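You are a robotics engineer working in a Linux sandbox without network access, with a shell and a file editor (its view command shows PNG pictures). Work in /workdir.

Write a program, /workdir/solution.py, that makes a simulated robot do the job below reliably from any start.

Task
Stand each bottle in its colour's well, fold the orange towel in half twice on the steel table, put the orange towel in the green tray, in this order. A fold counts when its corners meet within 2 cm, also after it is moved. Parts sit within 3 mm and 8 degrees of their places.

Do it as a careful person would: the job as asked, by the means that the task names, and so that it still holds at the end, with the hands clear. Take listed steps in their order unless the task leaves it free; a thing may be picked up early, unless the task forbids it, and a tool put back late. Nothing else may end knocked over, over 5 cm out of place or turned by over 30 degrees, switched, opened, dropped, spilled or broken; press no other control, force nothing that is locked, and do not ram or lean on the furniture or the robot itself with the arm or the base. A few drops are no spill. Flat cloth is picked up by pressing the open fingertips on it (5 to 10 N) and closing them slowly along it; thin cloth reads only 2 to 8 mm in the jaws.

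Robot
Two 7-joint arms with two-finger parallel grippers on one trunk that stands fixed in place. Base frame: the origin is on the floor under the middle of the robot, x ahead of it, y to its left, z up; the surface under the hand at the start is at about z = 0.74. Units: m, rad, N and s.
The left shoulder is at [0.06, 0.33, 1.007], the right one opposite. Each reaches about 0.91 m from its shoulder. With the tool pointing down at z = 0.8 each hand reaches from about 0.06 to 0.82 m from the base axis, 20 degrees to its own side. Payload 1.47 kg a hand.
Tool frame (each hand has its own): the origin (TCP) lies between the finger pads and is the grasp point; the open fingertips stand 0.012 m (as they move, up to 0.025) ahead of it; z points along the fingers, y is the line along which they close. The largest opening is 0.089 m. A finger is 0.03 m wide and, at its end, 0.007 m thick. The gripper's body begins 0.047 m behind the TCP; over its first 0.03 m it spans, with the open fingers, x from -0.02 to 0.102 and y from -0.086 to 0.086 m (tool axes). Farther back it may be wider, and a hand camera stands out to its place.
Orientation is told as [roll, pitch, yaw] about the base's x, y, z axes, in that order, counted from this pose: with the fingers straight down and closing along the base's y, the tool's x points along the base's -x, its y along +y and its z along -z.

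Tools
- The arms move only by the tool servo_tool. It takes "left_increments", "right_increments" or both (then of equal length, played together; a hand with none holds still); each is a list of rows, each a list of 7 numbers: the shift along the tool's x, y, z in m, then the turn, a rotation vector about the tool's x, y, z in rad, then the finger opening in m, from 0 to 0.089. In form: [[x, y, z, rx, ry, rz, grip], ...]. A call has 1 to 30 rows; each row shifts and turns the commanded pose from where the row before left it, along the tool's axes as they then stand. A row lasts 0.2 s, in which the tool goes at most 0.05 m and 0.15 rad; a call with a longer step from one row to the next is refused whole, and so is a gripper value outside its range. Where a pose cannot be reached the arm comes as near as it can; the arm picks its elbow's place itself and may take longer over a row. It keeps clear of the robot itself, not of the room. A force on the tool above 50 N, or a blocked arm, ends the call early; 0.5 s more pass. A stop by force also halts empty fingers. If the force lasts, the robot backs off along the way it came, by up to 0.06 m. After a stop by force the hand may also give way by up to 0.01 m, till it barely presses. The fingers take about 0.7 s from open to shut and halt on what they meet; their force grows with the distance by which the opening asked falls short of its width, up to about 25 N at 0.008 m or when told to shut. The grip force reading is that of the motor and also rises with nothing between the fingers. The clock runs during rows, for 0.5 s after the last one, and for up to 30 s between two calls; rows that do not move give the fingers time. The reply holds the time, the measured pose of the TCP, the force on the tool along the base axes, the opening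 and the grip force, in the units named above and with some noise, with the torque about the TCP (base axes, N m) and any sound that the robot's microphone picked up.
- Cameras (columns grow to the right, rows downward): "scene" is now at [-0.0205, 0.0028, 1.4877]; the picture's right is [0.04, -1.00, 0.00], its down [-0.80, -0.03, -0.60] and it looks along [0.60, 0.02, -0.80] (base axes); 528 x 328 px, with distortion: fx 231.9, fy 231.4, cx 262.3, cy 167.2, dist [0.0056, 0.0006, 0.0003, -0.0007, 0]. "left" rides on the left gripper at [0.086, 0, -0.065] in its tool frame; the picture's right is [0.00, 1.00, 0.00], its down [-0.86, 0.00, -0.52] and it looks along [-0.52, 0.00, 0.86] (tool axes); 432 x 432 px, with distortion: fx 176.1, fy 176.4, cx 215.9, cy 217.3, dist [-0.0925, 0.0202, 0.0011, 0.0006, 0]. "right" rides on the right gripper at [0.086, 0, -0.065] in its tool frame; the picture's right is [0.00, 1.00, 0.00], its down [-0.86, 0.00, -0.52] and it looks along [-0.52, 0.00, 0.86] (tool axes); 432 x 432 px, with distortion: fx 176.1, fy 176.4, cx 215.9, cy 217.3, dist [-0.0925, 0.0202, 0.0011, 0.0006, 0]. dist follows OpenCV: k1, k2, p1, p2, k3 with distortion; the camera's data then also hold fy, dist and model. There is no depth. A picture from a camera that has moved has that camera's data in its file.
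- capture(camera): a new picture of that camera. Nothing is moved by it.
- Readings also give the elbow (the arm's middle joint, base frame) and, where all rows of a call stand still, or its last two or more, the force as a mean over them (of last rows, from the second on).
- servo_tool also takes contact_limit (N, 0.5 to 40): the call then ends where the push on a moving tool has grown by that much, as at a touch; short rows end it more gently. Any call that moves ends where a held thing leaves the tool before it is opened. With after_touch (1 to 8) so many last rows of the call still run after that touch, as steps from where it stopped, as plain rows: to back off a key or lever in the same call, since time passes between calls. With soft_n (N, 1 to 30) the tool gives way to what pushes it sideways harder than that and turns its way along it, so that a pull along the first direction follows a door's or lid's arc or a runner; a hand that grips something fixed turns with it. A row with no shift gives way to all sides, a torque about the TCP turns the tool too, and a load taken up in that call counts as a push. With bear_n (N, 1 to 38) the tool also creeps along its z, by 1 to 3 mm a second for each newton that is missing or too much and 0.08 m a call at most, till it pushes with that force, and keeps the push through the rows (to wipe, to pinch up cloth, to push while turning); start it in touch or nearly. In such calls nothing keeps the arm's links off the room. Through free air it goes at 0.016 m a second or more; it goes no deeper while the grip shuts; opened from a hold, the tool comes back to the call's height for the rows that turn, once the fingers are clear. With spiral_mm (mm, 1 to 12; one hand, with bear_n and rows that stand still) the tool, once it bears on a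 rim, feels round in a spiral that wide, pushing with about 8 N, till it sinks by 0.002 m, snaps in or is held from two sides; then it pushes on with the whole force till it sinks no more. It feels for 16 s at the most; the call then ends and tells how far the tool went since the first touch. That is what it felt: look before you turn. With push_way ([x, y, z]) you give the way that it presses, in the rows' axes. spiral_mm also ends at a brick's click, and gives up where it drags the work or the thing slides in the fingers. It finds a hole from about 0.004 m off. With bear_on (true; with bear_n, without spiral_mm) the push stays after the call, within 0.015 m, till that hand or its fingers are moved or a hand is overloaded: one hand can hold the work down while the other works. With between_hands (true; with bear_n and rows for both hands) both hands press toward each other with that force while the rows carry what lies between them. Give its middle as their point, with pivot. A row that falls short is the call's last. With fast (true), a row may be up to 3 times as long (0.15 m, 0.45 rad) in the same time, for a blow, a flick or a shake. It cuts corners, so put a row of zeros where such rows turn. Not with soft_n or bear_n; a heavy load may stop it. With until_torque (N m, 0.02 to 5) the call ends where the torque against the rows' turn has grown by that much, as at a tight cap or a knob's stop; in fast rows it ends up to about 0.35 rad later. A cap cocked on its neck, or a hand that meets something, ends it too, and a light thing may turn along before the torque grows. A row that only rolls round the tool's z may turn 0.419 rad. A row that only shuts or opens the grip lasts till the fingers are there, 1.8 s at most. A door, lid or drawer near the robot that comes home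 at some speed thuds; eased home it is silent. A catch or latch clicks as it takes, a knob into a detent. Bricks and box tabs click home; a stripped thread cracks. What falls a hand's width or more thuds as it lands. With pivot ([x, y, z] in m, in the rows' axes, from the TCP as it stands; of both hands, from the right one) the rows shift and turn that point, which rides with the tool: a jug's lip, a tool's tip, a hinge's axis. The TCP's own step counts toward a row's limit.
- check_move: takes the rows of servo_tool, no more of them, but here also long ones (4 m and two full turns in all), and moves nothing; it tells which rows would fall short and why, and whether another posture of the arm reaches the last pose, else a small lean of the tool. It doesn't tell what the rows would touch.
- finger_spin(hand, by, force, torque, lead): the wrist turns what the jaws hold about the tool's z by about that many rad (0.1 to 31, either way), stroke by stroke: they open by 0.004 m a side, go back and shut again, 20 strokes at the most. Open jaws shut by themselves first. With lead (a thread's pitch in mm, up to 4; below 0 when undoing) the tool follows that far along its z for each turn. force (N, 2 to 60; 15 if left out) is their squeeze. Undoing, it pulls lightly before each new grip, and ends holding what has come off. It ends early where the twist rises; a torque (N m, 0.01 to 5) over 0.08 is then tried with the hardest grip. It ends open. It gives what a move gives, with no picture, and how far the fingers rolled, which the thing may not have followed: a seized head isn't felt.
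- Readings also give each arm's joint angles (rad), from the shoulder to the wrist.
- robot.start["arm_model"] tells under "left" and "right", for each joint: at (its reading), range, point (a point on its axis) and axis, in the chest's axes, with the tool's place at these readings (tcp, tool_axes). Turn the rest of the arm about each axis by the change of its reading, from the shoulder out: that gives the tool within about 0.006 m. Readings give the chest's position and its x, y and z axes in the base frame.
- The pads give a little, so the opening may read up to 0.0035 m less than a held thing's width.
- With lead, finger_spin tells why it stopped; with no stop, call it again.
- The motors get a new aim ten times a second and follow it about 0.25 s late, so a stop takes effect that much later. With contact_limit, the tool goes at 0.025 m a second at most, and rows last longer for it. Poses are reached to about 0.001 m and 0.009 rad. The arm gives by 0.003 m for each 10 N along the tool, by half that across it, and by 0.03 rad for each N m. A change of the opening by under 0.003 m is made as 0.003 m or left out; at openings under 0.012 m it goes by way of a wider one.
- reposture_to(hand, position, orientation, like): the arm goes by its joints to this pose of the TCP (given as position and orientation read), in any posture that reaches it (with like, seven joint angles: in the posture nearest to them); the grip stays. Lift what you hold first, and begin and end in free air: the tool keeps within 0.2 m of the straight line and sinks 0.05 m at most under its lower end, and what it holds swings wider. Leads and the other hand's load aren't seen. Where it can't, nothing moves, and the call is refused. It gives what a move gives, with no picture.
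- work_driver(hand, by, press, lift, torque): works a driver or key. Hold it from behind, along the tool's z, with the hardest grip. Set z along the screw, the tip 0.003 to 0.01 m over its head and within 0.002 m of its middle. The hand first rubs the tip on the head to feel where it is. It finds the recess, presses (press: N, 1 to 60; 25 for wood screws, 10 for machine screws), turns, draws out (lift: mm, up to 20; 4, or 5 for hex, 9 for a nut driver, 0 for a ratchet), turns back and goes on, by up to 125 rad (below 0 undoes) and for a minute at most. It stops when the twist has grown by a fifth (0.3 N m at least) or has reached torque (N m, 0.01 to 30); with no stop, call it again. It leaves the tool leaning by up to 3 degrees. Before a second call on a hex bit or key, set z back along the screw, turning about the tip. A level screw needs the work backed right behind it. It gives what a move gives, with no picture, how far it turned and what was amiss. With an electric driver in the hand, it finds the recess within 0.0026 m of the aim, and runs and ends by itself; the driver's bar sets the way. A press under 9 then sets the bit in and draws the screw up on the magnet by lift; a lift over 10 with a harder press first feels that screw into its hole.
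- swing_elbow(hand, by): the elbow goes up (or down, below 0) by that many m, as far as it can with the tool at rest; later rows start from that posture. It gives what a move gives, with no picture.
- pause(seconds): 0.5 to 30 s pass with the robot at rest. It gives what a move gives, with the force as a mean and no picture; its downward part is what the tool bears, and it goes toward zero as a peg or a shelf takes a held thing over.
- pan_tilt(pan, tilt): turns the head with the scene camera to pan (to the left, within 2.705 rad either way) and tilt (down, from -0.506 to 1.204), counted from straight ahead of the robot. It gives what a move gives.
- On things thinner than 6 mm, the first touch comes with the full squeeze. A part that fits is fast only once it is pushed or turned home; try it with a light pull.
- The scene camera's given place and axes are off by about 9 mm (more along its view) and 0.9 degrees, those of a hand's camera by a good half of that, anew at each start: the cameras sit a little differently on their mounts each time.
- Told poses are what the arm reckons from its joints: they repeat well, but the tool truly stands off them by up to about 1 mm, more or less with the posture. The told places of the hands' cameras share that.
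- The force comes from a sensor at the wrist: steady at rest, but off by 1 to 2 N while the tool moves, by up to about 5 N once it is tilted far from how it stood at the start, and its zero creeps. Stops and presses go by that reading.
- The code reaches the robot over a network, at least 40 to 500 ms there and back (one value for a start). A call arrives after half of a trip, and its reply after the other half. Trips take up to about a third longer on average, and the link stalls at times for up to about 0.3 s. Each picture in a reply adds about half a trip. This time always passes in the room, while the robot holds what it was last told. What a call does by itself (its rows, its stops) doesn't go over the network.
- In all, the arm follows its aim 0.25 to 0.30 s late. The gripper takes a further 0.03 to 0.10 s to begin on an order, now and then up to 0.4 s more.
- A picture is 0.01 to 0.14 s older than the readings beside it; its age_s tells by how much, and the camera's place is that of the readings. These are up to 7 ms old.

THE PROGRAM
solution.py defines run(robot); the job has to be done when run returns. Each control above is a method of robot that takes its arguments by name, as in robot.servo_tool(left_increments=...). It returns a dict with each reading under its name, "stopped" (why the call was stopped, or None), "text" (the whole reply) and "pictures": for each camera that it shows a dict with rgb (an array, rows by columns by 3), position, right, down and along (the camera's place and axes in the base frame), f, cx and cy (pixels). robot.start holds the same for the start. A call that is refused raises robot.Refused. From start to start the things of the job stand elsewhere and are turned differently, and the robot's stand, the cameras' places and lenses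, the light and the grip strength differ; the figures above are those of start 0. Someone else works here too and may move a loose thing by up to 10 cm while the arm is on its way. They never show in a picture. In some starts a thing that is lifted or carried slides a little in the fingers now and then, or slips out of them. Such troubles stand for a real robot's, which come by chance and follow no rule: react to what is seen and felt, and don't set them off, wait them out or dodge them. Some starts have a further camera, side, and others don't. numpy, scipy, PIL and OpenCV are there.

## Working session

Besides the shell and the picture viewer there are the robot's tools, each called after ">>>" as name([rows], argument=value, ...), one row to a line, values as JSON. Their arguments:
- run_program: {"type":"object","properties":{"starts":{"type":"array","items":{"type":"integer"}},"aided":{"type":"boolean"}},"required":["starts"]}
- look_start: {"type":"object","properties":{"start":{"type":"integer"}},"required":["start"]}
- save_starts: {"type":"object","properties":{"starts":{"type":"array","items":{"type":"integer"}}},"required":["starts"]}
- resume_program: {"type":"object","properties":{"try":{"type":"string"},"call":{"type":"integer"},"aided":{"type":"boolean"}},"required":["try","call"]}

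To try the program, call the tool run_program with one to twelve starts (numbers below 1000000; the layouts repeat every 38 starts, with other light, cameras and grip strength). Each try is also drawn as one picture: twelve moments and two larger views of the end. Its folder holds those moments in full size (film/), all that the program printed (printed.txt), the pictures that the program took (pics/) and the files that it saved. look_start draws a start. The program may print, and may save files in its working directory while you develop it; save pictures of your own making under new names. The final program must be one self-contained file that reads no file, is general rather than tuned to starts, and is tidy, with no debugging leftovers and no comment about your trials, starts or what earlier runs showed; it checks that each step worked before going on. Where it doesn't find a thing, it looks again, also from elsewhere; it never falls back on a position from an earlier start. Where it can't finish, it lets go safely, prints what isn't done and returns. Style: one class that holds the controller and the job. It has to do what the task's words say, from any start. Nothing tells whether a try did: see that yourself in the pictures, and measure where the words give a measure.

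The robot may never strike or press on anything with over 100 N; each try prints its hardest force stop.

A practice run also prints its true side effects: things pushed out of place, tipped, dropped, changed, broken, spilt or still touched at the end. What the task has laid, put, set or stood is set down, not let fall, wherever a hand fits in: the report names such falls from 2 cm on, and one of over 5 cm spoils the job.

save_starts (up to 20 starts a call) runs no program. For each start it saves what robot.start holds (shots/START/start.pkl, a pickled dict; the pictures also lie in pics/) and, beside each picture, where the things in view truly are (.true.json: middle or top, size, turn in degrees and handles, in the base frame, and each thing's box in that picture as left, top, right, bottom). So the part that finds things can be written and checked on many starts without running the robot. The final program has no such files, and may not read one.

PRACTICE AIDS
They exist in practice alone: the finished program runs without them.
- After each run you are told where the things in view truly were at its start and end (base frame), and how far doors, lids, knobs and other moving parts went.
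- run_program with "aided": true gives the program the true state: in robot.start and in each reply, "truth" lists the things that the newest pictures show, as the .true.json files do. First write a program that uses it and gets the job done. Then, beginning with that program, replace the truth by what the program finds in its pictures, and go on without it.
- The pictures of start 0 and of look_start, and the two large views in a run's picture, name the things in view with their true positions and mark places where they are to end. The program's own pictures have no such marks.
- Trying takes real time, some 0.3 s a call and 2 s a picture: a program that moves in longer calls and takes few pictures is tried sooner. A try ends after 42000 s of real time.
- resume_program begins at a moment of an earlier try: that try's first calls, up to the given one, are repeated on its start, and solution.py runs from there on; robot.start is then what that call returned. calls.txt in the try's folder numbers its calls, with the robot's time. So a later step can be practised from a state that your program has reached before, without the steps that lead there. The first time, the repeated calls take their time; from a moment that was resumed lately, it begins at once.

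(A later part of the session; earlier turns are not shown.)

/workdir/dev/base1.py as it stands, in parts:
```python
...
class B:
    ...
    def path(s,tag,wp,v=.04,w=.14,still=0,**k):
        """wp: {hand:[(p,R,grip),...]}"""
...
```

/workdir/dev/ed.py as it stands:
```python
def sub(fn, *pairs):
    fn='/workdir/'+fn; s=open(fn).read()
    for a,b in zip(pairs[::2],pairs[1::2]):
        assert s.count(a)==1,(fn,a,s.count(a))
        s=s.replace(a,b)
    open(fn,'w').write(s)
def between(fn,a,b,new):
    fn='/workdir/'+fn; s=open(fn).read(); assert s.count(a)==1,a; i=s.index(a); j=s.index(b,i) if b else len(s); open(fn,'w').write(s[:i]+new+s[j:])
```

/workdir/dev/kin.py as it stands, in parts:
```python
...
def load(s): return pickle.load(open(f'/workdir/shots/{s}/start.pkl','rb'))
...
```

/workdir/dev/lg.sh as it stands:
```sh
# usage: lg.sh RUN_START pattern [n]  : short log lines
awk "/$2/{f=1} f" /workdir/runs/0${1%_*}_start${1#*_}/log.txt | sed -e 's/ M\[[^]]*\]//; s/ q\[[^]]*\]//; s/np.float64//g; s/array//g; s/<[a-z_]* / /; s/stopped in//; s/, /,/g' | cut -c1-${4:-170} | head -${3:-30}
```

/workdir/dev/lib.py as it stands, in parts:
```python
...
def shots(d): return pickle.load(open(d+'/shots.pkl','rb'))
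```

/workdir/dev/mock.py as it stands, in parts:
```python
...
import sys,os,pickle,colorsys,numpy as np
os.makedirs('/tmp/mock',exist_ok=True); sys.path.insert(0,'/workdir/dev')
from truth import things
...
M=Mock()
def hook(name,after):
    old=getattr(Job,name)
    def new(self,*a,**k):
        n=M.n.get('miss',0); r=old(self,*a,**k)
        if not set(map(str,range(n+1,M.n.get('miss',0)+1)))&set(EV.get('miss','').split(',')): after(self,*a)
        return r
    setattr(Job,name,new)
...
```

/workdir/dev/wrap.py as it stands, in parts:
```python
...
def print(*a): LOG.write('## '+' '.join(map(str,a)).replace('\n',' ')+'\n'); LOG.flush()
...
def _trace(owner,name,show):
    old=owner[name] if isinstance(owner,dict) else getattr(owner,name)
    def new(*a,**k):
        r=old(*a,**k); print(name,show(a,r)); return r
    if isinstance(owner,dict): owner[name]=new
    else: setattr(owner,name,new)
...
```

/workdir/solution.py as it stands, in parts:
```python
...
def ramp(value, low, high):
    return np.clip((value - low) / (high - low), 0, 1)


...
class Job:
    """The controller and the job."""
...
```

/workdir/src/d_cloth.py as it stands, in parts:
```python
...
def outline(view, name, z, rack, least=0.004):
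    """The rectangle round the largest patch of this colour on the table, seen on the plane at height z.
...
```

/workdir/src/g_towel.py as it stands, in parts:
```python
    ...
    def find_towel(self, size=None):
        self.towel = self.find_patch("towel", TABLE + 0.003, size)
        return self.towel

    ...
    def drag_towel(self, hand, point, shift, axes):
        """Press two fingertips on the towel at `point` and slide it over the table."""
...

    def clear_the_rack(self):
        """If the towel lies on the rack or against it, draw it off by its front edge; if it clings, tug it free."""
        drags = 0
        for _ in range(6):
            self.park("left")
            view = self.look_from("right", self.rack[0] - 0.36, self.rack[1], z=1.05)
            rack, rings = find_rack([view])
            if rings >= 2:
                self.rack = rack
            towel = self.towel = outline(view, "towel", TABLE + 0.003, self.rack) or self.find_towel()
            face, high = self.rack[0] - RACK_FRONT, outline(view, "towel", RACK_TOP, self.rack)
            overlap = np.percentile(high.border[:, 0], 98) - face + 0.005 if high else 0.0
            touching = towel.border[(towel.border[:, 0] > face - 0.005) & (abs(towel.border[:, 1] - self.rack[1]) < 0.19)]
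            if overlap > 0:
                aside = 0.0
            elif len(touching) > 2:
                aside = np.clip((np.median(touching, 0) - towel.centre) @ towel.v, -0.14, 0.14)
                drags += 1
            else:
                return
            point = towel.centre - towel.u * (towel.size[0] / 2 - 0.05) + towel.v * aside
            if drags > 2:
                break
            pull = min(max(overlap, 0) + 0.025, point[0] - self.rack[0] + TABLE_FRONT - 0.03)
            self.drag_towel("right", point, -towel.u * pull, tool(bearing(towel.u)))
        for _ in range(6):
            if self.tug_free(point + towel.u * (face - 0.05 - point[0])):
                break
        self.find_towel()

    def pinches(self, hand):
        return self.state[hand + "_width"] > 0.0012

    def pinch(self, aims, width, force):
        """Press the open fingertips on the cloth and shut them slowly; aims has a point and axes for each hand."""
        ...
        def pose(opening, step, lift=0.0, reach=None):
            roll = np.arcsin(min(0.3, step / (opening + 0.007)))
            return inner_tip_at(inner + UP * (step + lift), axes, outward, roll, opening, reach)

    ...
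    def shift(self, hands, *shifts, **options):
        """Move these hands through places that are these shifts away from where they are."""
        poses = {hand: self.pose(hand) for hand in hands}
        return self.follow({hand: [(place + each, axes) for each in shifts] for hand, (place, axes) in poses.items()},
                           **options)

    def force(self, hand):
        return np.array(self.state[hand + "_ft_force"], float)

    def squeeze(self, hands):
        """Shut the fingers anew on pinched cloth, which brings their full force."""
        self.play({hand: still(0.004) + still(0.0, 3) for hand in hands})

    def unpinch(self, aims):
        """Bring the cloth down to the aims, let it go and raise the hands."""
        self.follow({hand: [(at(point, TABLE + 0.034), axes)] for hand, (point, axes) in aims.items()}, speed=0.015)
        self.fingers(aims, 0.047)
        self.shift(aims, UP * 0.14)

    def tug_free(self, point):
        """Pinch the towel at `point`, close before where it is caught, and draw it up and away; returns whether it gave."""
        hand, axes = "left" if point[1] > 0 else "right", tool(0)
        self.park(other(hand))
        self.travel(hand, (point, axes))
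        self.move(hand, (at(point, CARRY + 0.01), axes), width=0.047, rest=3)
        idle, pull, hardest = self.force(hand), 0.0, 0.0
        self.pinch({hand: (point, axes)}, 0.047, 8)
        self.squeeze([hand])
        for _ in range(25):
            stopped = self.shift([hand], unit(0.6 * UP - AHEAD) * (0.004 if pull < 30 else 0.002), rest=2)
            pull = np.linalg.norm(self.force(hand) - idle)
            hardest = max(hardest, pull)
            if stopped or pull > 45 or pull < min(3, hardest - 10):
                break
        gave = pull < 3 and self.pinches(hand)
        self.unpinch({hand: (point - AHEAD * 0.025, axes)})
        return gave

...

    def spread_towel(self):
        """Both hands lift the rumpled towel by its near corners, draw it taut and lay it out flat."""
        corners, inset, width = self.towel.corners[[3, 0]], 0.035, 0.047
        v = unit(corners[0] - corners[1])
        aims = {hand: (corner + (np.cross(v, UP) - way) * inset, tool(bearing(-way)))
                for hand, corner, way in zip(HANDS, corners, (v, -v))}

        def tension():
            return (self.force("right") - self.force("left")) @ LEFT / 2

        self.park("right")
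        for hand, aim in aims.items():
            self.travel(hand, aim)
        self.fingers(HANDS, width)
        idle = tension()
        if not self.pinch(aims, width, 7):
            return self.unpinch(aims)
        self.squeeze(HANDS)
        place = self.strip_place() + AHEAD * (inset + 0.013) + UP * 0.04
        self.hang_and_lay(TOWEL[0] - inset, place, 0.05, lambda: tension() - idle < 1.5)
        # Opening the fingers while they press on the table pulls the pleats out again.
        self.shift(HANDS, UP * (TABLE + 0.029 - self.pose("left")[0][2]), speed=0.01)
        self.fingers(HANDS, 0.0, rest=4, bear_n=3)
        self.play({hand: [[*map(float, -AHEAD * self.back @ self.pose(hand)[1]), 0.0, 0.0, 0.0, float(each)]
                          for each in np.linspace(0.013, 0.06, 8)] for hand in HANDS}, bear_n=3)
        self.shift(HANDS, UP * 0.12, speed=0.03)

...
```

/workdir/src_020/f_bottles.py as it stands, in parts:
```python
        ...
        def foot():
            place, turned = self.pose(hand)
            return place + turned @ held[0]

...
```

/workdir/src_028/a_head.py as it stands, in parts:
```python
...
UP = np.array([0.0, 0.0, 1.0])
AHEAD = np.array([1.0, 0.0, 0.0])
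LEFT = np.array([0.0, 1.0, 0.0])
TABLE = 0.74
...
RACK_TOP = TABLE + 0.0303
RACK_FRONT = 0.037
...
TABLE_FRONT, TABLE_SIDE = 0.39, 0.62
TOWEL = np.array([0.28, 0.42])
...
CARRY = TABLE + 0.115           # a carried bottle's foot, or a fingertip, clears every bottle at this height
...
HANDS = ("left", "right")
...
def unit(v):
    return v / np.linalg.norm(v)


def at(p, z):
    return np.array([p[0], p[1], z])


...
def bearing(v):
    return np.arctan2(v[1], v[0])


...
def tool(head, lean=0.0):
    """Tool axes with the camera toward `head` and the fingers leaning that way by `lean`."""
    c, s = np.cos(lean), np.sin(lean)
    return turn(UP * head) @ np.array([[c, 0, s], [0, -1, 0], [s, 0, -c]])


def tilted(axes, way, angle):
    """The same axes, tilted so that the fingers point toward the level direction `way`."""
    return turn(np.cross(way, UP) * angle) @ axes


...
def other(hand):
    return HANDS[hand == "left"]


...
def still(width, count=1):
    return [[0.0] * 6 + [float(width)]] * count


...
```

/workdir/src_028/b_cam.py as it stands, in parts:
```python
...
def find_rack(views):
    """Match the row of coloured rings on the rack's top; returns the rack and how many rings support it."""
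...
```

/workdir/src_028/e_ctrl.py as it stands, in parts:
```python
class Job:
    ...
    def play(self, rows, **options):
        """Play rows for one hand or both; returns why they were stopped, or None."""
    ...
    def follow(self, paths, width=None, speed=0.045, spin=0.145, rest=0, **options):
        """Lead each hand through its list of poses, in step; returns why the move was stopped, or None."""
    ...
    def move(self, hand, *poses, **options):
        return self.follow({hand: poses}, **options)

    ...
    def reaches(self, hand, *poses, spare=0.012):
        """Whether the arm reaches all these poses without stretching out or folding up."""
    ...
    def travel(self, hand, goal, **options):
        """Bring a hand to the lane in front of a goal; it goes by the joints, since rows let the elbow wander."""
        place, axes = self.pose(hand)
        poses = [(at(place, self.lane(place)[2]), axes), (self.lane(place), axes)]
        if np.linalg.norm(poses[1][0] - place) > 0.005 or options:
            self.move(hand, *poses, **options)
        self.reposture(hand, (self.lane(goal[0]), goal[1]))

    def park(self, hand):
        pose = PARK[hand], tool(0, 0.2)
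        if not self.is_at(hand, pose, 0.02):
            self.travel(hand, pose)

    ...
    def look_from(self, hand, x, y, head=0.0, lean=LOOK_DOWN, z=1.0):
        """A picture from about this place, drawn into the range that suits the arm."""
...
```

```bash
cd /workdir; cat dev/exp.py | head -80; cat dev/cfg.txt; ls runs | grep -E '^02[6-9]|^03' | cut -c1-3 | uniq -c; grep -n "tool(" dev/exp2[5-8].py | head -20
```

```text
class Exp(Exp):
    def spread_towel(self,kind):
        towel, inset = self.towel, 0.035
        C=corners_(towel); corners=C[3],C[0]
        v = unit(corners[0] - corners[1])
        aims = {hand: (corner + (np.cross(v, UP) - way) * inset, tool(bearing(-way))) for hand, corner, way in zip(HANDS, corners, (v, -v))}
        self.park("right")
        for hand, aim in aims.items(): self.travel(hand, aim)
        self.fingers(HANDS,.047)
        def tension(): return (self.force('right')-self.force('left'))[1]/2
        idle=tension()
        if not self.pinch(aims, 0.047, 7): return self.unpinch(aims)
        self.play({hand: still(0.004) + still(0.0, 3) for hand in HANDS})
        span=np.linalg.norm(self.pose("left")[0] - self.pose("right")[0])
        length=TOWEL[0]-inset; place=self.strip_place() + AHEAD * (inset + 0.013) + UP * kind.get('low',.04)
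        hang = TABLE + 0.007 + length; run = hang - place[2] + 0.02
        def lead(*stations, **options):
            self.follow({hand: [(at(place + AHEAD * ahead + LEFT * side * span / 2, z), tool(-side * np.pi / 2)) for ahead, z in stations] for hand, side in zip(HANDS, (1, -1))}, **options)
        self.shift(HANDS, UP * (hang + 0.05 - self.pose("left")[0][2]), speed=0.025)
        lead((run + 0.015, hang + 0.05), speed=0.025, rest=2)
        while tension()-idle<kind.get('ten',1.5) and span<.375:
            span+=.006; lead((run + 0.015, hang + 0.05),rest=2)
        print('RES span',span,tension()-idle)
        lead((run + 0.015, hang + 0.003), (run - 0.04, hang - 0.02), (0, place[2]), speed=kind.get('speed',0.02))
        if kind['rel']=='press':
            self.shift(HANDS,UP*(TABLE+.029-place[2]),speed=.01)
            self.fingers(HANDS,0.0,rest=4,bear_n=3)
            self.play({h:[still(w)[0] for w in np.linspace(.013,.06,8)] for h in HANDS},bear_n=3)
            self.shift(HANDS,UP*.12,speed=.03)
        else:
            P={h:self.pose(h) for h in HANDS}; R={h:tilted(P[h][1],AHEAD,.45) for h in HANDS}
            self.follow({h:[tips_at(at(P[h][0],TABLE+.0214),R[h])] for h in HANDS},speed=.02); self.fingers(HANDS,.03)
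            self.shift(HANDS,-R['left'][:,2]*.045,-R['left'][:,2]*.045+UP*.08,speed=.025)
    def experiment(self):
        self.find_towel()
        for kind in CFG['kinds']:
            print('RES spread',kind); self.spread_towel(kind); self.find_towel()
dict(run='029',start=1012,call=345,kinds=[dict(rel='press')]*3)
      6 026
      8 027
      6 028
     12 029
      1 031
     12 032
dev/exp25.py:4:        self.reposture('left',(at(self.S+[-.17,-.02,0],.86),tool(0,.95)))
dev/exp25.py:25:        axes=tool(0); self.L=.05; point=at(S-AHEAD*self.L,TABLE)
```

```bash
cd /workdir; grep -n "T green" runs/032_start924/log.txt | head -5;  grep -n "T green" runs/032_start886/log.txt | head -3; grep -n "T green" runs/032_start848/log.txt | head -3; sh dev/lg.sh 32_924 'pic2' 30 170 | grep -v outline; for d in runs/029_* runs/032_*; do echo $d $(( ${d##*start} % 38 )) $(sed -n '1,/survey_bottles/p' $d/log.txt | grep -E "T (red|yellow|blue|green|white|purple|pink) " | awk '{print $2}' | sort | uniq -c | awk '$1>1{print $2}' | tr '\n' ' '); done
```

```text
5:   T green [0.491,0.136,0.787,0.0]
42:   T green [0.475,0.174,0.751,0.09]
115:   T green [0.471,0.172,0.751,0.09]
357:   T green [0.467,0.199,0.787,0.0]
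373:   T green [0.648,-0.1,0.922,0.001]
5:   T green [0.491,0.136,0.787,0.0]
284:   T green [0.651,-0.1,0.924,0.0]
287:   T green [0.79,-0.1,0.912,0.0]
5:   T green [0.491,0.136,0.787,0.0]
323:   T green [0.65,-0.099,0.924,0.001]
326:   T green [0.79,-0.101,0.913,0.0]
8 pic2 right look_from<clear_the_rack
9 16 travel r rep p[0.5172,0.0256,0.9549] F[-0.2,0.1,0.3] w0.0887 g0  
10 17 drag_towel r  p[0.5171,0.0248,0.7908] F[0.3,-0.1,0.4] w0.0600 g0  
11 20 drag_towel r {'contact_limit': 2.5} p[0.5165,0.0248,0.7626] F[0.0,0.0,1.4] w0.0600 g0  row 12 (right hand): the force on the tool changed by as much as was asked; t
12 22 drag_towel r {'bear_n': 4} p[0.4935,0.0276,0.7624] F[3.3,0.3,2.8] w0.0600 g0  
13 24 rise r  p[0.4921,0.0273,0.893] F[-0.2,0.2,0.4] w0.0600 g0  
14 25 travel r  p[0.4926,0.0271,0.9547] F[0.0,0.0,0.0] w0.0600 g0  
15 27 travel r rep p[0.4216,-0.0947,1.05] F[0.7,0.8,-0.4] w0.0600 g0  
16 28 look_from r  p[0.4225,-0.0932,1.0499] F[0.5,0.8,-0.5] w0.0887 g0  
17 pic3 right look_from<clear_the_rack
   T towel [[0.431,-0.272,0.741],[0.711,-0.297,0.741],[0.762,0.109,0.741],[0.491,0.124,0.742]] dmax 504
18 30 travel r rep p[0.5216,0.0812,0.9552] F[0.5,0.5,0.4] w0.0887 g0  
19 32 drag_towel r  p[0.5215,0.0814,0.7897] F[0.1,-0.2,0.3] w0.0600 g0  
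20 35 drag_towel r {'contact_limit': 2.5} p[0.5217,0.0815,0.7628] F[0.3,0.3,1.3] w0.0600 g0  row 11 (right hand): the force on the tool changed by as much as was asked; t
21 36 drag_towel r {'bear_n': 4} p[0.5001,0.0842,0.7627] F[3.4,-0.4,4.0] w0.0600 g0  
22 38 rise r  p[0.4985,0.0845,0.8934] F[0.0,0.0,0.7] w0.0600 g0  
23 39 travel r  p[0.4983,0.0851,0.9545] F[0.4,0.0,0.4] w0.0600 g0  
24 41 travel r rep p[0.4219,-0.0943,1.05] F[0.6,0.9,-0.4] w0.0600 g0  
25 42 look_from r  p[0.422,-0.0942,1.0499] F[0.5,0.7,-0.6] w0.0887 g0  
26 pic4 right look_from<clear_the_rack
   T green [0.475,0.174,0.751,0.09]
   T towel [[0.431,-0.276,0.741],[0.711,-0.296,0.741],[0.757,0.108,0.741],[0.484,0.129,0.741]] dmax 503
27 45 travel r rep p[0.3196,-0.5799,1.0301] F[0.4,0.1,-0.1] w0.0887 g0  
28 48 travel l rep p[0.6423,0.0549,0.9552] F[0.0,0.1,0.5] w0.0887 g0  
runs/029_start1010 22
runs/029_start1011 23
runs/029_start1012 24
runs/029_start1015 27
runs/029_start1023 35
runs/029_start953 3
runs/029_start957 7
runs/029_start962 12
runs/029_start965 15
runs/029_start979 29
runs/029_start982 32
runs/029_start985 35
runs/032_start848 12
runs/032_start886 12
runs/032_start898 24
runs/032_start901 27
runs/032_start924 12 green
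runs/032_start936 24
runs/032_start939 27
runs/032_start958 8
runs/032_start964 14
runs/032_start974 24
runs/032_start975 25
runs/032_start977 27
```

```bash
cd /workdir; cp -r src src_032; cat > /tmp/e33.py <<'E'
import sys; sys.path.insert(0,'/workdir/dev')
from ed import *
between('src/g_towel.py','    def clear_the_rack(self):','    def pinches(self, hand):','''    def clear_the_rack(self):
        """If the towel lies on the rack or against it, draw it off by its front edge; if it clings, tug it free."""
        drawn = False
        for _ in range(6):
            self.park("left")
            view = self.look_from("right", self.rack[0] - 0.36, self.rack[1], z=1.05)
            rack, rings = find_rack([view])
            if rings >= 2:
                self.rack = rack
            towel = self.towel = outline(view, "towel", TABLE + 0.003, self.rack) or self.find_towel()
            face, high = self.rack[0] - RACK_FRONT, outline(view, "towel", RACK_TOP, self.rack)
            overlap = np.percentile(high.border[:, 0], 98) - face + 0.005 if high else 0.0
            touching = towel.border[(towel.border[:, 0] > face - 0.005) & (abs(towel.border[:, 1] - self.rack[1]) < 0.19)]
            if overlap > 0:
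                aside = 0.0
            elif len(touching) <= 2:
                return
            elif drawn:
                return self.free_towel(np.median(touching, 0))
            else:
                aside, drawn = np.clip((np.median(touching, 0) - towel.centre) @ towel.v, -0.11, 0.11), True
            point = towel.centre - towel.u * (towel.size[0] / 2 - 0.05) + towel.v * aside
            pull = min(max(overlap, 0) + 0.025, point[0] - self.rack[0] + TABLE_FRONT - 0.03)
            self.drag_towel("right", point, -towel.u * pull, tool(bearing(towel.u)))

''')
between('src/g_towel.py','    def squeeze(self, hands):','    def unpinch(self, aims):','''    def squeeze(self, hands):
        """Shut the fingers anew on pinched cloth, until they grip with their full force."""
        for _ in range(3):
            self.play({hand: still(0.004) + still(0.0, 4) for hand in hands})
            hands = [hand for hand in hands if self.state[hand + "_gripper_force"] < 23]
            if not hands:
                break

''')
between('src/g_towel.py','    def tug_free(self, point):','    def spread_towel(self):','''    def tug(self, hand, point, axes):
        """Pinch the towel at `point` and draw it up and toward the robot, step by step; returns whether it gave."""
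        self.move(hand, (at(point, CARRY + 0.01), axes), width=0.047, rest=3)
        idle, pull, hardest = self.force(hand), 0.0, 0.0
        self.pinch({hand: (point, axes)}, 0.047, 8)
        self.squeeze([hand])
        for step in range(30):
            stopped = self.shift([hand], unit(0.6 * UP - AHEAD) * (0.004 if pull < 30 else 0.002), rest=2)
            pull = np.linalg.norm(self.force(hand) - idle)
            hardest = max(hardest, pull)
            if stopped or pull > 46 or (pull < 3 and (hardest > 13 or step > 14)):
                break
        gave = pull < 3 and self.pinches(hand)
        self.unpinch({hand: (point - AHEAD * 0.025, axes)})
        return gave

    def free_towel(self, caught):
        """Tug at the towel close before the place where it is caught at the rack's foot."""
        towel = self.towel
        aside = np.clip((caught - towel.centre) @ towel.v, -0.17, 0.17)
        point = towel.centre + towel.v * aside
        point = point + towel.u * (self.rack[0] - RACK_FRONT - 0.055 - point[0])
        hand, axes = "left" if point[1] > -0.05 else "right", tool(-np.copysign(np.pi / 2, aside))
        self.park(other(hand))
        self.travel(hand, (point, axes))
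        for _ in range(5):
            if self.tug(hand, point, axes):
                break
        self.find_towel()

    def hang_and_lay(self, length, place, clearance=0.02, lean=0.0, is_slack=lambda: False):
        """Both hands lift the towel until this length of it hangs, and lay it toward the robot, ending at `place`."""
        hang = TABLE + 0.007 + length
        run = hang - place[2] + 0.02
        span = np.linalg.norm(self.pose("left")[0] - self.pose("right")[0])

        def lead(*stations, **options):
            self.follow({hand: [(at(place + AHEAD * ahead + LEFT * side * span / 2, z),
                                 tilted(tool(-side * np.pi / 2), AHEAD, lean if ahead else 0.0))
                                for ahead, z in stations] for hand, side in zip(HANDS, (1, -1))}, **options)

        self.shift(HANDS, UP * (hang + clearance - self.pose("left")[0][2]), speed=0.025)
        lead((run + 0.015, hang + clearance), speed=0.025, rest=2)
        while is_slack() and span < TOWEL[1] - 0.045:
            span += 0.006
            lead((run + 0.015, hang + clearance), rest=2)
        lead((run + 0.015, hang + 0.003), (run - 0.04, hang - 0.02), (0, place[2]), speed=0.02)

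''')
sub('src/g_towel.py','place, 0.05, lambda: tension()','place, 0.05, 0.4, lambda: tension()','-AHEAD * self.back @','-AHEAD * 0.0037 @')
E
cat dev/ed.py; python3 /tmp/e33.py; diff src_032/g_towel.py src/g_towel.py | head -150; cat dev/mk.sh; sed -n 1,200p dev/mock.py
```

```text
def sub(fn, *pairs):
    fn='/workdir/'+fn; s=open(fn).read()
    for a,b in zip(pairs[::2],pairs[1::2]):
        assert s.count(a)==1,(fn,a,s.count(a))
        s=s.replace(a,b)
    open(fn,'w').write(s)
def between(fn,a,b,new):
    fn='/workdir/'+fn; s=open(fn).read(); assert s.count(a)==1,a; i=s.index(a); j=s.index(b,i) if b else len(s); open(fn,'w').write(s[:i]+new+s[j:])
28c28
<         drags = 0
---
>         drawn = False
41,44c41
<             elif len(touching) > 2:
<                 aside = np.clip((np.median(touching, 0) - towel.centre) @ towel.v, -0.14, 0.14)
<                 drags += 1
<             else:
---
>             elif len(touching) <= 2:
45a43,46
>             elif drawn:
>                 return self.free_towel(np.median(touching, 0))
>             else:
>                 aside, drawn = np.clip((np.median(touching, 0) - towel.centre) @ towel.v, -0.11, 0.11), True
47,48d47
<             if drags > 2:
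<                 break
51,54d49
<         for _ in range(6):
<             if self.tug_free(point + towel.u * (face - 0.05 - point[0])):
<                 break
<         self.find_towel()
163,164c158,163
<         """Shut the fingers anew on pinched cloth, which brings their full force."""
<         self.play({hand: still(0.004) + still(0.0, 3) for hand in hands})
---
>         """Shut the fingers anew on pinched cloth, until they grip with their full force."""
>         for _ in range(3):
>             self.play({hand: still(0.004) + still(0.0, 4) for hand in hands})
>             hands = [hand for hand in hands if self.state[hand + "_gripper_force"] < 23]
>             if not hands:
>                 break
172,176c171,172
<     def tug_free(self, point):
<         """Pinch the towel at `point`, close before where it is caught, and draw it up and away; returns whether it gave."""
<         hand, axes = "left" if point[1] > 0 else "right", tool(0)
<         self.park(other(hand))
<         self.travel(hand, (point, axes))
---
>     def tug(self, hand, point, axes):
>         """Pinch the towel at `point` and draw it up and toward the robot, step by step; returns whether it gave."""
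181c177
<         for _ in range(25):
---
>         for step in range(30):
185c181
<             if stopped or pull > 45 or pull < min(3, hardest - 10):
---
>             if stopped or pull > 46 or (pull < 3 and (hardest > 13 or step > 14)):
191c187,201
<     def hang_and_lay(self, length, place, clearance=0.02, is_slack=lambda: False):
---
>     def free_towel(self, caught):
>         """Tug at the towel close before the place where it is caught at the rack's foot."""
>         towel = self.towel
>         aside = np.clip((caught - towel.centre) @ towel.v, -0.17, 0.17)
>         point = towel.centre + towel.v * aside
>         point = point + towel.u * (self.rack[0] - RACK_FRONT - 0.055 - point[0])
>         hand, axes = "left" if point[1] > -0.05 else "right", tool(-np.copysign(np.pi / 2, aside))
>         self.park(other(hand))
>         self.travel(hand, (point, axes))
>         for _ in range(5):
>             if self.tug(hand, point, axes):
>                 break
>         self.find_towel()
> 
>     def hang_and_lay(self, length, place, clearance=0.02, lean=0.0, is_slack=lambda: False):
198c208,209
<             self.follow({hand: [(at(place + AHEAD * ahead + LEFT * side * span / 2, z), tool(-side * np.pi / 2))
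---
>             self.follow({hand: [(at(place + AHEAD * ahead + LEFT * side * span / 2, z),
>                                  tilted(tool(-side * np.pi / 2), AHEAD, lean if ahead else 0.0))
227c238
<         self.hang_and_lay(TOWEL[0] - inset, place, 0.05, lambda: tension() - idle < 1.5)
---
>         self.hang_and_lay(TOWEL[0] - inset, place, 0.05, 0.4, lambda: tension() - idle < 1.5)
231c242
<         self.play({hand: [[*map(float, -AHEAD * self.back @ self.pose(hand)[1]), 0.0, 0.0, 0.0, float(each)]
---
>         self.play({hand: [[*map(float, -AHEAD * 0.0037 @ self.pose(hand)[1]), 0.0, 0.0, 0.0, float(each)]
cd /workdir; cat src/[a-g]_*.py dev/wrap.py > solution.py; python3 -c "import solution"; rm -f log.txt; python3 -m pyflakes solution.py 2>/dev/null | head; date
"""Crude stand-in robot: catches coding errors only. usage: mock.py layout [events]"""
import sys,os,pickle,colorsys,numpy as np
os.makedirs('/tmp/mock',exist_ok=True); sys.path.insert(0,'/workdir/dev')
from truth import things
TH=things(int(sys.argv[1])); EV=dict(a.split('=') for a in sys.argv[2:]); os.chdir('/tmp/mock')
exec(compile(open('/workdir/solution.py').read(),'/workdir/solution.py','exec'))
COL=np.array([[170,25,20],[200,165,20],[40,90,200],[40,140,45],[225,225,222],[115,45,170],[220,90,135]],float)
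class Mock:
    class Refused(Exception): pass
    def __init__(s):
        s.start=pickle.load(open(f'/workdir/shots/{sys.argv[1]}/start.pkl','rb')); s.t=0; s.n={}
        s.P={h:(np.array(s.start[h+'_position']),Rotation.from_euler('xyz',s.start[h+'_orientation']).as_matrix()@DOWNWARD) for h in HANDS}
        s.w={h:OPEN for h in HANDS}; s.held={}; s.cloth=set()
        tb=TH['steel table']['top']; s.rack=np.array([tb[0],tb[1],RACK_TOP,0]); s.wells=wells_of(s.rack)
        s.B={k:(at(TH[n+' care bottle']['centre'],TABLE),UP) for k,n in enumerate(NAMES)}
        C=np.array(TH['orange towel']['own_corners']); s.towel=[at(C.mean(0),TABLE),unit(at(C[1]+C[2]-C[0]-C[3],0)),TOWEL.copy()]
        s.towel[0][0]=min(s.towel[0][0],tb[0]-.2)
        s.tray=[at(TH['tray']['top'],TABLE),level(wrap(np.radians(TH['tray']['yaw']+90),np.pi)),TRAY]
        s.pic=s.start['pictures']['left']; p=s.pic
        K=np.array([[p['f'],0,p['cx']],[0,p['fy'],p['cy']],[0,0,1]]); px=grid(np.arange(432.),np.arange(432.))[...,::-1].reshape(-1,1,2).copy()
        s.rays=np.c_[cv2.undistortPointsIter(px,K,np.array(p['dist']),None,None,(1,12,0)).reshape(-1,2),np.ones(432*432)]
    def event(s,name):
        s.n[name]=s.n.get(name,0)+1; return str(s.n[name]) in EV.get(name,'').split(',')
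    def truth(s):
        c,u,z=s.towel; v=np.cross(UP,u)
        return [dict(name=NAMES[k]+' care bottle',centre=(f+a*HEIGHT[k]/2).tolist(),tilt=np.degrees(np.arccos(np.clip(a[2],-1,1)))) for k,(f,a) in s.B.items()]+[dict(name='orange towel',own_corners=[(c+u*z[0]/2+v*z[1]/2).tolist()]*4)]
    def reply(s,stop=None):
        d={'clock':s.t,'stopped':stop,'text':'','truth':s.truth(),'pictures':{}}
        for h,(p,R) in s.P.items():
            d.update({h+'_position':p.round(4).tolist(),h+'_orientation':Rotation.from_matrix(R@DOWNWARD).as_euler('xyz').tolist(),h+'_width':s.w[h],h+'_ft_force':[0,0,0],h+'_moment':[0,0,0],h+'_gripper_force':25*(h in s.held),h+'_joint angles':[0]*7})
        return d
    def floor(s,k,f):
        if np.hypot(*(f-s.wells[k])[:2])<.002: return RACK_TOP-WELL_DEPTH
        return RACK_TOP if abs(f[0]-s.rack[0])<.04 and abs(f[1]-s.rack[1])<.2 else TABLE
    def put(s,h,p,R):
        stop=None
        if h in s.held:
            k,o,a=s.held[h]; f=p+R@o; gap=s.floor(k,f)-f[2]
            if gap>5e-4: p=p+UP*gap; stop='force'
            s.B[k]=p+R@o,R@a
        elif p[2]+R[2,2]*tip_reach(s.w[h])<TABLE-.002: p=at(p,TABLE-R[2,2]*tip_reach(s.w[h])); stop='force'
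        s.P[h]=p,R; return stop
    def servo_tool(s,**k):
        rows={h:k[h+'_increments'] for h in HANDS if h+'_increments' in k}; stop=None
        assert len({len(r) for r in rows.values()})==1
        for h,rs in rows.items():
            assert 1<=len(rs)<=30
            for r in rs:
                assert np.isfinite(r).all() and np.linalg.norm(r[:3])<=.05 and np.linalg.norm(r[3:6])<=.15 and 0<=r[6]<=.089,r
                p,R=s.P[h]; s.t+=.2; stop=s.put(h,p+R@r[:3],R@turn(r[3:6])); p,R=s.P[h]
                if h in s.held:
                    b=s.held[h][0]
                    if r[6]>2*RADIUS[b]:
                        del s.held[h]; f,a=s.B[b]; assert f[2]-s.floor(b,f)<.004,'DROPPED'; s.B[b]=at(f,s.floor(b,f)),UP
                else:
                    for b,(f,a) in s.B.items():
                        o,ax=(f-p)@R,a@R
                        if r[6]<2*RADIUS[b]<=s.w[h]+1e-6 and np.linalg.norm(np.cross(o,ax))<.023 and 0<-o@ax<HEIGHT[b]+.005: s.held[h]=b,o*[1,0,1],ax
                if r[6]<.002 and h not in s.held and p[2]<.78 and s.w[h]>.01 and not s.event('miss'): s.cloth.add(h)
                if r[6]>.01: s.cloth.discard(h)
                s.w[h]=2*RADIUS[s.held[h][0]] if h in s.held else .007 if h in s.cloth else r[6]
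                if stop and 'bear_n' not in k: break
                stop=None
            if 'spiral_mm' in k and h in s.held:
                b=s.held[h][0]; d=s.wells[b]-s.B[b][0]
                if np.hypot(*d[:2])<.005: s.put(h,s.P[h][0]+d-UP*.03,s.P[h][1])
            if h not in s.held and s.P[h][0][2]<.9:
                for b,(f,a) in s.B.items():
                    if np.hypot(*(f-s.P[h][0])[:2])<.02 and f[2]<TABLE+.001 and s.event('move'): s.B[b]=f+[-.03,.03,0],a
        return s.reply(stop)
    def reposture_to(s,hand,position,orientation,like=None):
        s.t+=3; R=Rotation.from_euler('xyz',orientation).as_matrix()@DOWNWARD
        if like is None: print('REFUSED',hand,position); raise s.Refused()
        if hand in s.held:
            k,o,a=s.held[hand]
            if s.event('slide'): T=turn([0,.15,0]); s.held[hand]=k,T@(o-a*.008),T@a
            if s.event('drop'):
                del s.held[hand]; s.w[hand]=0; s.B[k]=at(s.B[k][0]+[-.02,0.02,0],TABLE+RADIUS[k]),level(float(EV.get('yaw',1))); return s.reply('held thing left')
        s.put(hand,np.array(position),R); return s.reply()
    def pause(s,seconds): return s.reply()
    def capture(s,camera):
        p,R=s.P[camera]; o=p+R@CAMERA; A=R@np.array([[0,1,0],[-.8572,0,-.515],[-.515,0,.8572]]).T; d=s.rays@A.T
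        im=np.full((len(d),3),120.); dz=np.minimum(d[:,2],-1e-3); depth=(TABLE-o[2])/dz
        def plane(z): t=(z-o[2])/dz; return t,o+d*t[:,None]
        for (c,u,size),z,col in((s.tray,TRAY_RIM,[105,135,85]),(s.towel,TABLE+.003,[230,105,40])):
            if s.cloth and col[0]>200 and size[0]<.2 and (size[1]<.3 or abs(p[1]-c[1]+.1)<.08): continue
            t,X=plane(z); im[(abs((X-c)@np.array([u,np.cross(UP,u)]).T)<size/2).all(1)]=col
        t,X=plane(RACK_TOP); m=(abs(X-s.rack[:3])[:,:2]<[.033,.195]).all(1); im[m]=60; depth[m]=t[m]
        for k,w in enumerate(s.wells):
            r=np.linalg.norm(X-w,axis=1); im[r<RADIUS[k]+RING]=COL[k]; im[r<RADIUS[k]+.0005]=25
        for k,(f,a) in s.B.items():
            c=f+a*HEIGHT[k]/2-o; I=np.where(np.linalg.norm(np.cross(d,c),axis=1)<.055*np.linalg.norm(d,axis=1))[0]; D=d[I]; q=o-f
            Dp,qp=D-np.outer(D@a,a),q-(q@a)*a
            for r,lo,hi in((RADIUS[k],0,HEIGHT[k]-.015),(CAP[k],HEIGHT[k]-.015,HEIGHT[k])):
                AA=(Dp*Dp).sum(1); BB=Dp@qp; disc=BB*BB-AA*(qp@qp-r*r); t=(-BB-np.sqrt(abs(disc)))/AA; h=q@a+t*(D@a)
                hits=[(t,(disc>0)&(h>lo)&(h<hi),h)]
                for e in(lo,hi): t=(e-q@a)/(D@a+1e-12); hits.append((t,np.linalg.norm(qp+Dp*t[:,None],axis=1)<r,0*t+e))
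                for t,m,h in hits:
                    m=m&(t>0)&(t<depth[I]); depth[I[m]]=t[m]
                    im[I[m]]=35 if lo else np.where(((h[m]>.027)&(h[m]<HEIGHT[k]-.026))[:,None],215,COL[k])
        rgb=np.clip(cv2.GaussianBlur(im.reshape(432,432,3),(0,0),.7)+np.random.randn(432,432,3)*2,0,255).astype(np.uint8)
        return {'pictures':{camera:{**s.pic,'rgb':rgb,'position':o,'right':A[:,0],'down':A[:,1],'along':A[:,2]}},'truth':s.truth()}
M=Mock()
def hook(name,after):
    old=getattr(Job,name)
    def new(self,*a,**k):
        n=M.n.get('miss',0); r=old(self,*a,**k)
        if not set(map(str,range(n+1,M.n.get('miss',0)+1)))&set(EV.get('miss','').split(',')): after(self,*a)
        return r
    setattr(Job,name,new)
hook('first_fold',lambda j: setattr(M,'towel',[j.strip_place()+AHEAD*.07,AHEAD,TOWEL/[2,1]]))
hook('second_fold',lambda j: setattr(M,'towel',[M.towel[0]+LEFT*.1,AHEAD,TOWEL/2]))
hook('lay_packet',lambda j: setattr(M,'towel',[j.tray.centre,j.tray.v,TOWEL/2]))
hook('drag_towel',lambda j,h,p,d,ax: setattr(M,'towel',[M.towel[0]+d,*M.towel[1:]]))
run(M)
sys.stdout.write('seated %s t=%.0f\n'%([int(np.linalg.norm(M.B[k][0]-M.wells[k]+UP*WELL_DEPTH)<.003) for k in range(7)],M.t))
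```

```bash
cd /workdir; cat > /tmp/e33b.py <<'E'
import sys; sys.path.insert(0,'/workdir/dev')
from ed import *
sub('src/g_towel.py','''        for step in range(30):
            stopped = self.shift([hand], unit(0.6 * UP - AHEAD) * (0.004 if pull < 30 else 0.002), rest=2)
''','''        for step in range(32):
            stopped = self.shift([hand], unit(0.6 * UP - AHEAD) * 0.004 * ramp(pull, 46.5, 28), rest=2)
''','if stopped or pull > 46 or (pull','if stopped or (pull')
sub('dev/mock.py','run(M)\n','''if 'snag' in EV:
    M.towel[0][0]=M.rack[0]-.037-.145
    Job.drag_towel=(lambda old: lambda j,*a: (old(j,*a),setattr(M,'towel',[M.towel[0]-a[2],*M.towel[1:]])))(Job.drag_towel)
    hook('tug',lambda j,*a: setattr(M,'towel',[M.towel[0]-AHEAD*.03,M.towel[1],np.array([.25,.39])]))
    hook('spread_towel',lambda j,*a: setattr(M,'towel',[M.towel[0],AHEAD,TOWEL.copy()]))
run(M)
''')
E
python3 /tmp/e33b.py
cat > dev/exp33.py <<'E'

def sides_(C): return ((np.linalg.norm((C-np.roll(C,-1,0))[:,:2],axis=1)-np.tile(TOWEL,2))*1000).round().astype(int).tolist()
_ft=Job.find_towel
def find_towel(self,*a):
    r=_ft(self,*a); T=[t for t in self.robot.shots[-1][3] or [] if 'towel' in t['name']]
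    print('RES towel pic',len(self.robot.shots)-1,self.towel.size,round(self.towel.fill,3),sides_(self.towel.corners),sides_(np.array(T[0]['own_corners'])) if T else ''); return r
Job.find_towel=find_towel
_trace(Job,'tug',lambda a,r:('RES',bool(r)))
_trace(Job,'spread_towel',lambda a,r:'RES')
E
cat src/[a-g]_*.py dev/wrap.py dev/exp33.py > solution.py; cd dev; (time python3 mock.py 12 snag=1) 2>&1 | tail -5; grep -E "RES|EXC|Stopped|REFUSED" /tmp/mock/log.txt | cut -c1-600; grep -E "tug|free_towel|hang_and_lay<spread" /tmp/mock/log.txt | cut -c1-120 | head -40
```

```text
seated [1, 1, 1, 1, 1, 1, 1] t=493

real	0m21.166s
user	0m26.277s
sys	0m0.436s
## tug ('RES', True)
## RES towel pic 4 [0.2514 0.3914] 0.987 [-31, -33, -31, -33] [-280, -420, -280, -420]
## RES towel pic 37 [0.2515 0.3914] 0.987 [-29, -33, -31, -31] [-280, -420, -280, -420]
## spread_towel RES
## RES towel pic 38 [0.2818 0.4212] 0.988 [-2, -2, 0, -4] [-280, -420, -280, -420]
## RES towel pic 41 [0.1417 0.4208] 0.981 [-142, -4, -142, -2] [-280, -420, -280, -420]
## RES towel pic 45 [0.1417 0.2119] 0.976 [-144, -212, -142, -212] [-280, -420, -280, -420]
19 30 travel<free_towel l rep p[0.65, -0.0136, 0.955] F[0, 0, 0] M[0, 0, 0] w0.0890 g0 q[0, 0, 0, 0, 0, 0, 0]  
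20 31 tug<new l  p[0.6978, -0.0136, 0.865] F[0, 0, 0] M[0, 0, 0] w0.0470 g0 q[0, 0, 0, 0, 0, 0, 0]  
21 32 pinch<tug l  p[0.6977, -0.0136, 0.767] F[0, 0, 0] M[0, 0, 0] w0.0470 g0 q[0, 0, 0, 0, 0, 0, 0]  
22 33 pinch<tug l {'bear_n': 8} p[0.6977, -0.0136, 0.767] F[0, 0, 0] M[0, 0, 0] w0.0470 g0 q[0, 0, 0, 0, 0, 0, 0]  
23 34 pinch<tug l {'bear_n': 8} p[0.6977, -0.0136, 0.767] F[0, 0, 0] M[0, 0, 0] w0.0070 g0 q[0, 0, 0, 0, 0, 0, 0]  
24 35 squeeze<tug l  p[0.6977, -0.0136, 0.767] F[0, 0, 0] M[0, 0, 0] w0.0070 g0 q[0, 0, 0, 0, 0, 0, 0]  
25 36 squeeze<tug l  p[0.6977, -0.0136, 0.767] F[0, 0, 0] M[0, 0, 0] w0.0070 g0 q[0, 0, 0, 0, 0, 0, 0]  
26 37 squeeze<tug l  p[0.6977, -0.0136, 0.767] F[0, 0, 0] M[0, 0, 0] w0.0070 g0 q[0, 0, 0, 0, 0, 0, 0]  
27 38 shift<tug l  p[0.6943, -0.0136, 0.769] F[0, 0, 0] M[0, 0, 0] w0.0070 g0 q[0, 0, 0, 0, 0, 0, 0]  
28 39 shift<tug l  p[0.6909, -0.0136, 0.7711] F[0, 0, 0] M[0, 0, 0] w0.0070 g0 q[0, 0, 0, 0, 0, 0, 0]  
29 39 shift<tug l  p[0.6874, -0.0136, 0.7731] F[0, 0, 0] M[0, 0, 0] w0.0070 g0 q[0, 0, 0, 0, 0, 0, 0]  
30 40 shift<tug l  p[0.684, -0.0136, 0.7752] F[0, 0, 0] M[0, 0, 0] w0.0070 g0 q[0, 0, 0, 0, 0, 0, 0]  
31 40 shift<tug l  p[0.6806, -0.0136, 0.7772] F[0, 0, 0] M[0, 0, 0] w0.0070 g0 q[0, 0, 0, 0, 0, 0, 0]  
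32 41 shift<tug l  p[0.6772, -0.0136, 0.7793] F[0, 0, 0] M[0, 0, 0] w0.0070 g0 q[0, 0, 0, 0, 0, 0, 0]  
33 42 shift<tug l  p[0.6737, -0.0136, 0.7814] F[0, 0, 0] M[0, 0, 0] w0.0070 g0 q[0, 0, 0, 0, 0, 0, 0]  
34 42 shift<tug l  p[0.6703, -0.0136, 0.7834] F[0, 0, 0] M[0, 0, 0] w0.0070 g0 q[0, 0, 0, 0, 0, 0, 0]  
35 43 shift<tug l  p[0.6669, -0.0136, 0.7855] F[0, 0, 0] M[0, 0, 0] w0.0070 g0 q[0, 0, 0, 0, 0, 0, 0]  
36 43 shift<tug l  p[0.6634, -0.0136, 0.7875] F[0, 0, 0] M[0, 0, 0] w0.0070 g0 q[0, 0, 0, 0, 0, 0, 0]  
37 44 shift<tug l  p[0.66, -0.0136, 0.7896] F[0, 0, 0] M[0, 0, 0] w0.0070 g0 q[0, 0, 0, 0, 0, 0, 0]  
38 45 shift<tug l  p[0.6566, -0.0136, 0.7916] F[0, 0, 0] M[0, 0, 0] w0.0070 g0 q[0, 0, 0, 0, 0, 0, 0]  
39 45 shift<tug l  p[0.6531, -0.0136, 0.7937] F[0, 0, 0] M[0, 0, 0] w0.0070 g0 q[0, 0, 0, 0, 0, 0, 0]  
40 46 shift<tug l  p[0.6497, -0.0136, 0.7958] F[0, 0, 0] M[0, 0, 0] w0.0070 g0 q[0, 0, 0, 0, 0, 0, 0]  
41 46 shift<tug l  p[0.6463, -0.0136, 0.7978] F[0, 0, 0] M[0, 0, 0] w0.0070 g0 q[0, 0, 0, 0, 0, 0, 0]  
42 47 shift<tug l  p[0.6429, -0.0136, 0.7999] F[0, 0, 0] M[0, 0, 0] w0.0070 g0 q[0, 0, 0, 0, 0, 0, 0]  
43 48 unpinch<tug l  p[0.6727, -0.0136, 0.774] F[0, 0, 0] M[0, 0, 0] w0.0070 g0 q[0, 0, 0, 0, 0, 0, 0]  
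44 48 unpinch<tug l  p[0.6727, -0.0136, 0.774] F[0, 0, 0] M[0, 0, 0] w0.0470 g0 q[0, 0, 0, 0, 0, 0, 0]  
## tug ('RES', True)
257 367 hang_and_lay<spread_towel l  p[0.7449, 0.0446, 1.042] F[0, 0, 0] M[0, 0, 0] w0.0070 g0 q[0, 0, 0, 0, 0, 0, 0]  
257 367 hang_and_lay<spread_towel r  p[0.7449, -0.2747, 1.042] F[0, 0, 0] M[0, 0, 0] w0.0070 g0 q[0, 0, 0, 0, 0, 0, 0]  
258 368 hang_and_lay<spread_towel l  p[0.745, 0.0477, 1.042] F[0, 0, 0] M[0, 0, 0] w0.0070 g0 q[0, 0, 0, 0, 0, 0, 0]  
258 368 hang_and_lay<spread_towel r  p[0.745, -0.2777, 1.042] F[0, 0, 0] M[0, 0, 0] w0.0070 g0 q[0, 0, 0, 0, 0, 0, 0]  
259 369 hang_and_lay<spread_towel l  p[0.745, 0.0506, 1.042] F[0, 0, 0] M[0, 0, 0] w0.0070 g0 q[0, 0, 0, 0, 0, 0, 0]  
259 369 hang_and_lay<spread_towel r  p[0.745, -0.2808, 1.042] F[0, 0, 0] M[0, 0, 0] w0.0070 g0 q[0, 0, 0, 0, 0, 0, 0]  
260 371 hang_and_lay<spread_towel l  p[0.7449, 0.0537, 1.042] F[0, 0, 0] M[0, 0, 0] w0.0070 g0 q[0, 0, 0, 0, 0, 0, 0]  
260 371 hang_and_lay<spread_towel r  p[0.7449, -0.2837, 1.042] F[0, 0, 0] M[0, 0, 0] w0.0070 g0 q[0, 0, 0, 0, 0, 0, 0]  
261 372 hang_and_lay<spread_towel l  p[0.745, 0.0566, 1.042] F[0, 0, 0] M[0, 0, 0] w0.0070 g0 q[0, 0, 0, 0, 0, 0, 0]  
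261 372 hang_and_lay<spread_towel r  p[0.745, -0.2867, 1.042] F[0, 0, 0] M[0, 0, 0] w0.0070 g0 q[0, 0, 0, 0, 0, 0, 0]  
262 373 hang_and_lay<spread_towel l  p[0.745, 0.0597, 1.042] F[0, 0, 0] M[0, 0, 0] w0.0070 g0 q[0, 0, 0, 0, 0, 0, 0]  
262 373 hang_and_lay<spread_towel r  p[0.745, -0.2898, 1.042] F[0, 0, 0] M[0, 0, 0] w0.0070 g0 q[0, 0, 0, 0, 0, 0, 0]  
263 374 hang_and_lay<spread_towel l  p[0.745, 0.0626, 1.042] F[0, 0, 0] M[0, 0, 0] w0.0070 g0 q[0, 0, 0, 0, 0, 0, 0]  
```

```bash
cd /workdir; cat > /tmp/t33.py <<'E'
import sys,pickle,glob,numpy as np
exec(''.join(open(f).read() for f in sorted(glob.glob('/workdir/src/[a-g]_*.py'))))
class R: start=pickle.load(open('/workdir/shots/12/start.pkl','rb'))
j=Job(R)
for x in(.645,.695,.745):
  for y0 in(-.12,-.05,.05):
    print(x,y0,[(lean,[int(j.reaches(h,(np.array([x,y0+s*.185,1.042]),tilted(tool(-s*np.pi/2),AHEAD,lean)),spare=.02)) for h,s in zip(HANDS,(1,-1))]) for lean in(0,.3,.4,.5,.6)])
for x in(.6,.65,.7):
  print(x,[(y,int(j.reaches('left',(np.array([x,y,.765]),tool(-np.pi/2)),(np.array([x,y,.865]),tool(-np.pi/2))))) for y in(-.05,0,.05,.1,.2)])
E
python3 /tmp/t33.py
```

```text
0.645 -0.12 [(0, [0, 1]), (0.3, [1, 1]), (0.4, [1, 1]), (0.5, [1, 1]), (0.6, [1, 1])]
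0.645 -0.05 [(0, [1, 1]), (0.3, [1, 1]), (0.4, [1, 1]), (0.5, [1, 1]), (0.6, [1, 1])]
0.645 0.05 [(0, [1, 1]), (0.3, [1, 1]), (0.4, [1, 1]), (0.5, [1, 1]), (0.6, [1, 1])]
0.695 -0.12 [(0, [0, 1]), (0.3, [1, 1]), (0.4, [1, 1]), (0.5, [1, 1]), (0.6, [1, 1])]
0.695 -0.05 [(0, [0, 0]), (0.3, [1, 1]), (0.4, [1, 1]), (0.5, [1, 1]), (0.6, [1, 1])]
0.695 0.05 [(0, [0, 0]), (0.3, [1, 1]), (0.4, [1, 1]), (0.5, [1, 1]), (0.6, [1, 1])]
0.745 -0.12 [(0, [0, 0]), (0.3, [0, 1]), (0.4, [1, 1]), (0.5, [1, 1]), (0.6, [1, 1])]
0.745 -0.05 [(0, [0, 0]), (0.3, [1, 1]), (0.4, [1, 1]), (0.5, [1, 1]), (0.6, [1, 1])]
0.745 0.05 [(0, [0, 0]), (0.3, [1, 1]), (0.4, [1, 1]), (0.5, [1, 1]), (0.6, [1, 1])]
0.6 [(-0.05, 1), (0, 1), (0.05, 1), (0.1, 1), (0.2, 1)]
0.65 [(-0.05, 1), (0, 1), (0.05, 1), (0.1, 1), (0.2, 1)]
0.7 [(-0.05, 0), (0, 0), (0.05, 1), (0.1, 1), (0.2, 1)]
```

```bash
cd /workdir; python3 - <<'E'
import sys; sys.path.insert(0,'/workdir/dev')
from ed import *
sub('src/g_towel.py','place, 0.05, 0.4, lambda','place, 0.05, 0.5, lambda','point[1] > -0.05 else','point[1] > 0 else')
E
cat src/[a-g]_*.py dev/wrap.py dev/exp33.py > solution.py; python3 -c "import solution"; rm -f log.txt; ls runs | sed 's/.*start//' | sort -n | uniq | awk '$1%38==12||$1%38==24||$1%38==27' | tr '\n' ' '; echo; python3 -c "print([[l+38*k for k in range(14,20)] for l in(12,24,27)])"
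```

```text
24 27 62 65 100 103 138 141 772 810 848 886 898 901 924 936 939 962 974 977 1012 1015 
[[544, 582, 620, 658, 696, 734], [556, 594, 632, 670, 708, 746], [559, 597, 635, 673, 711, 749]]
```

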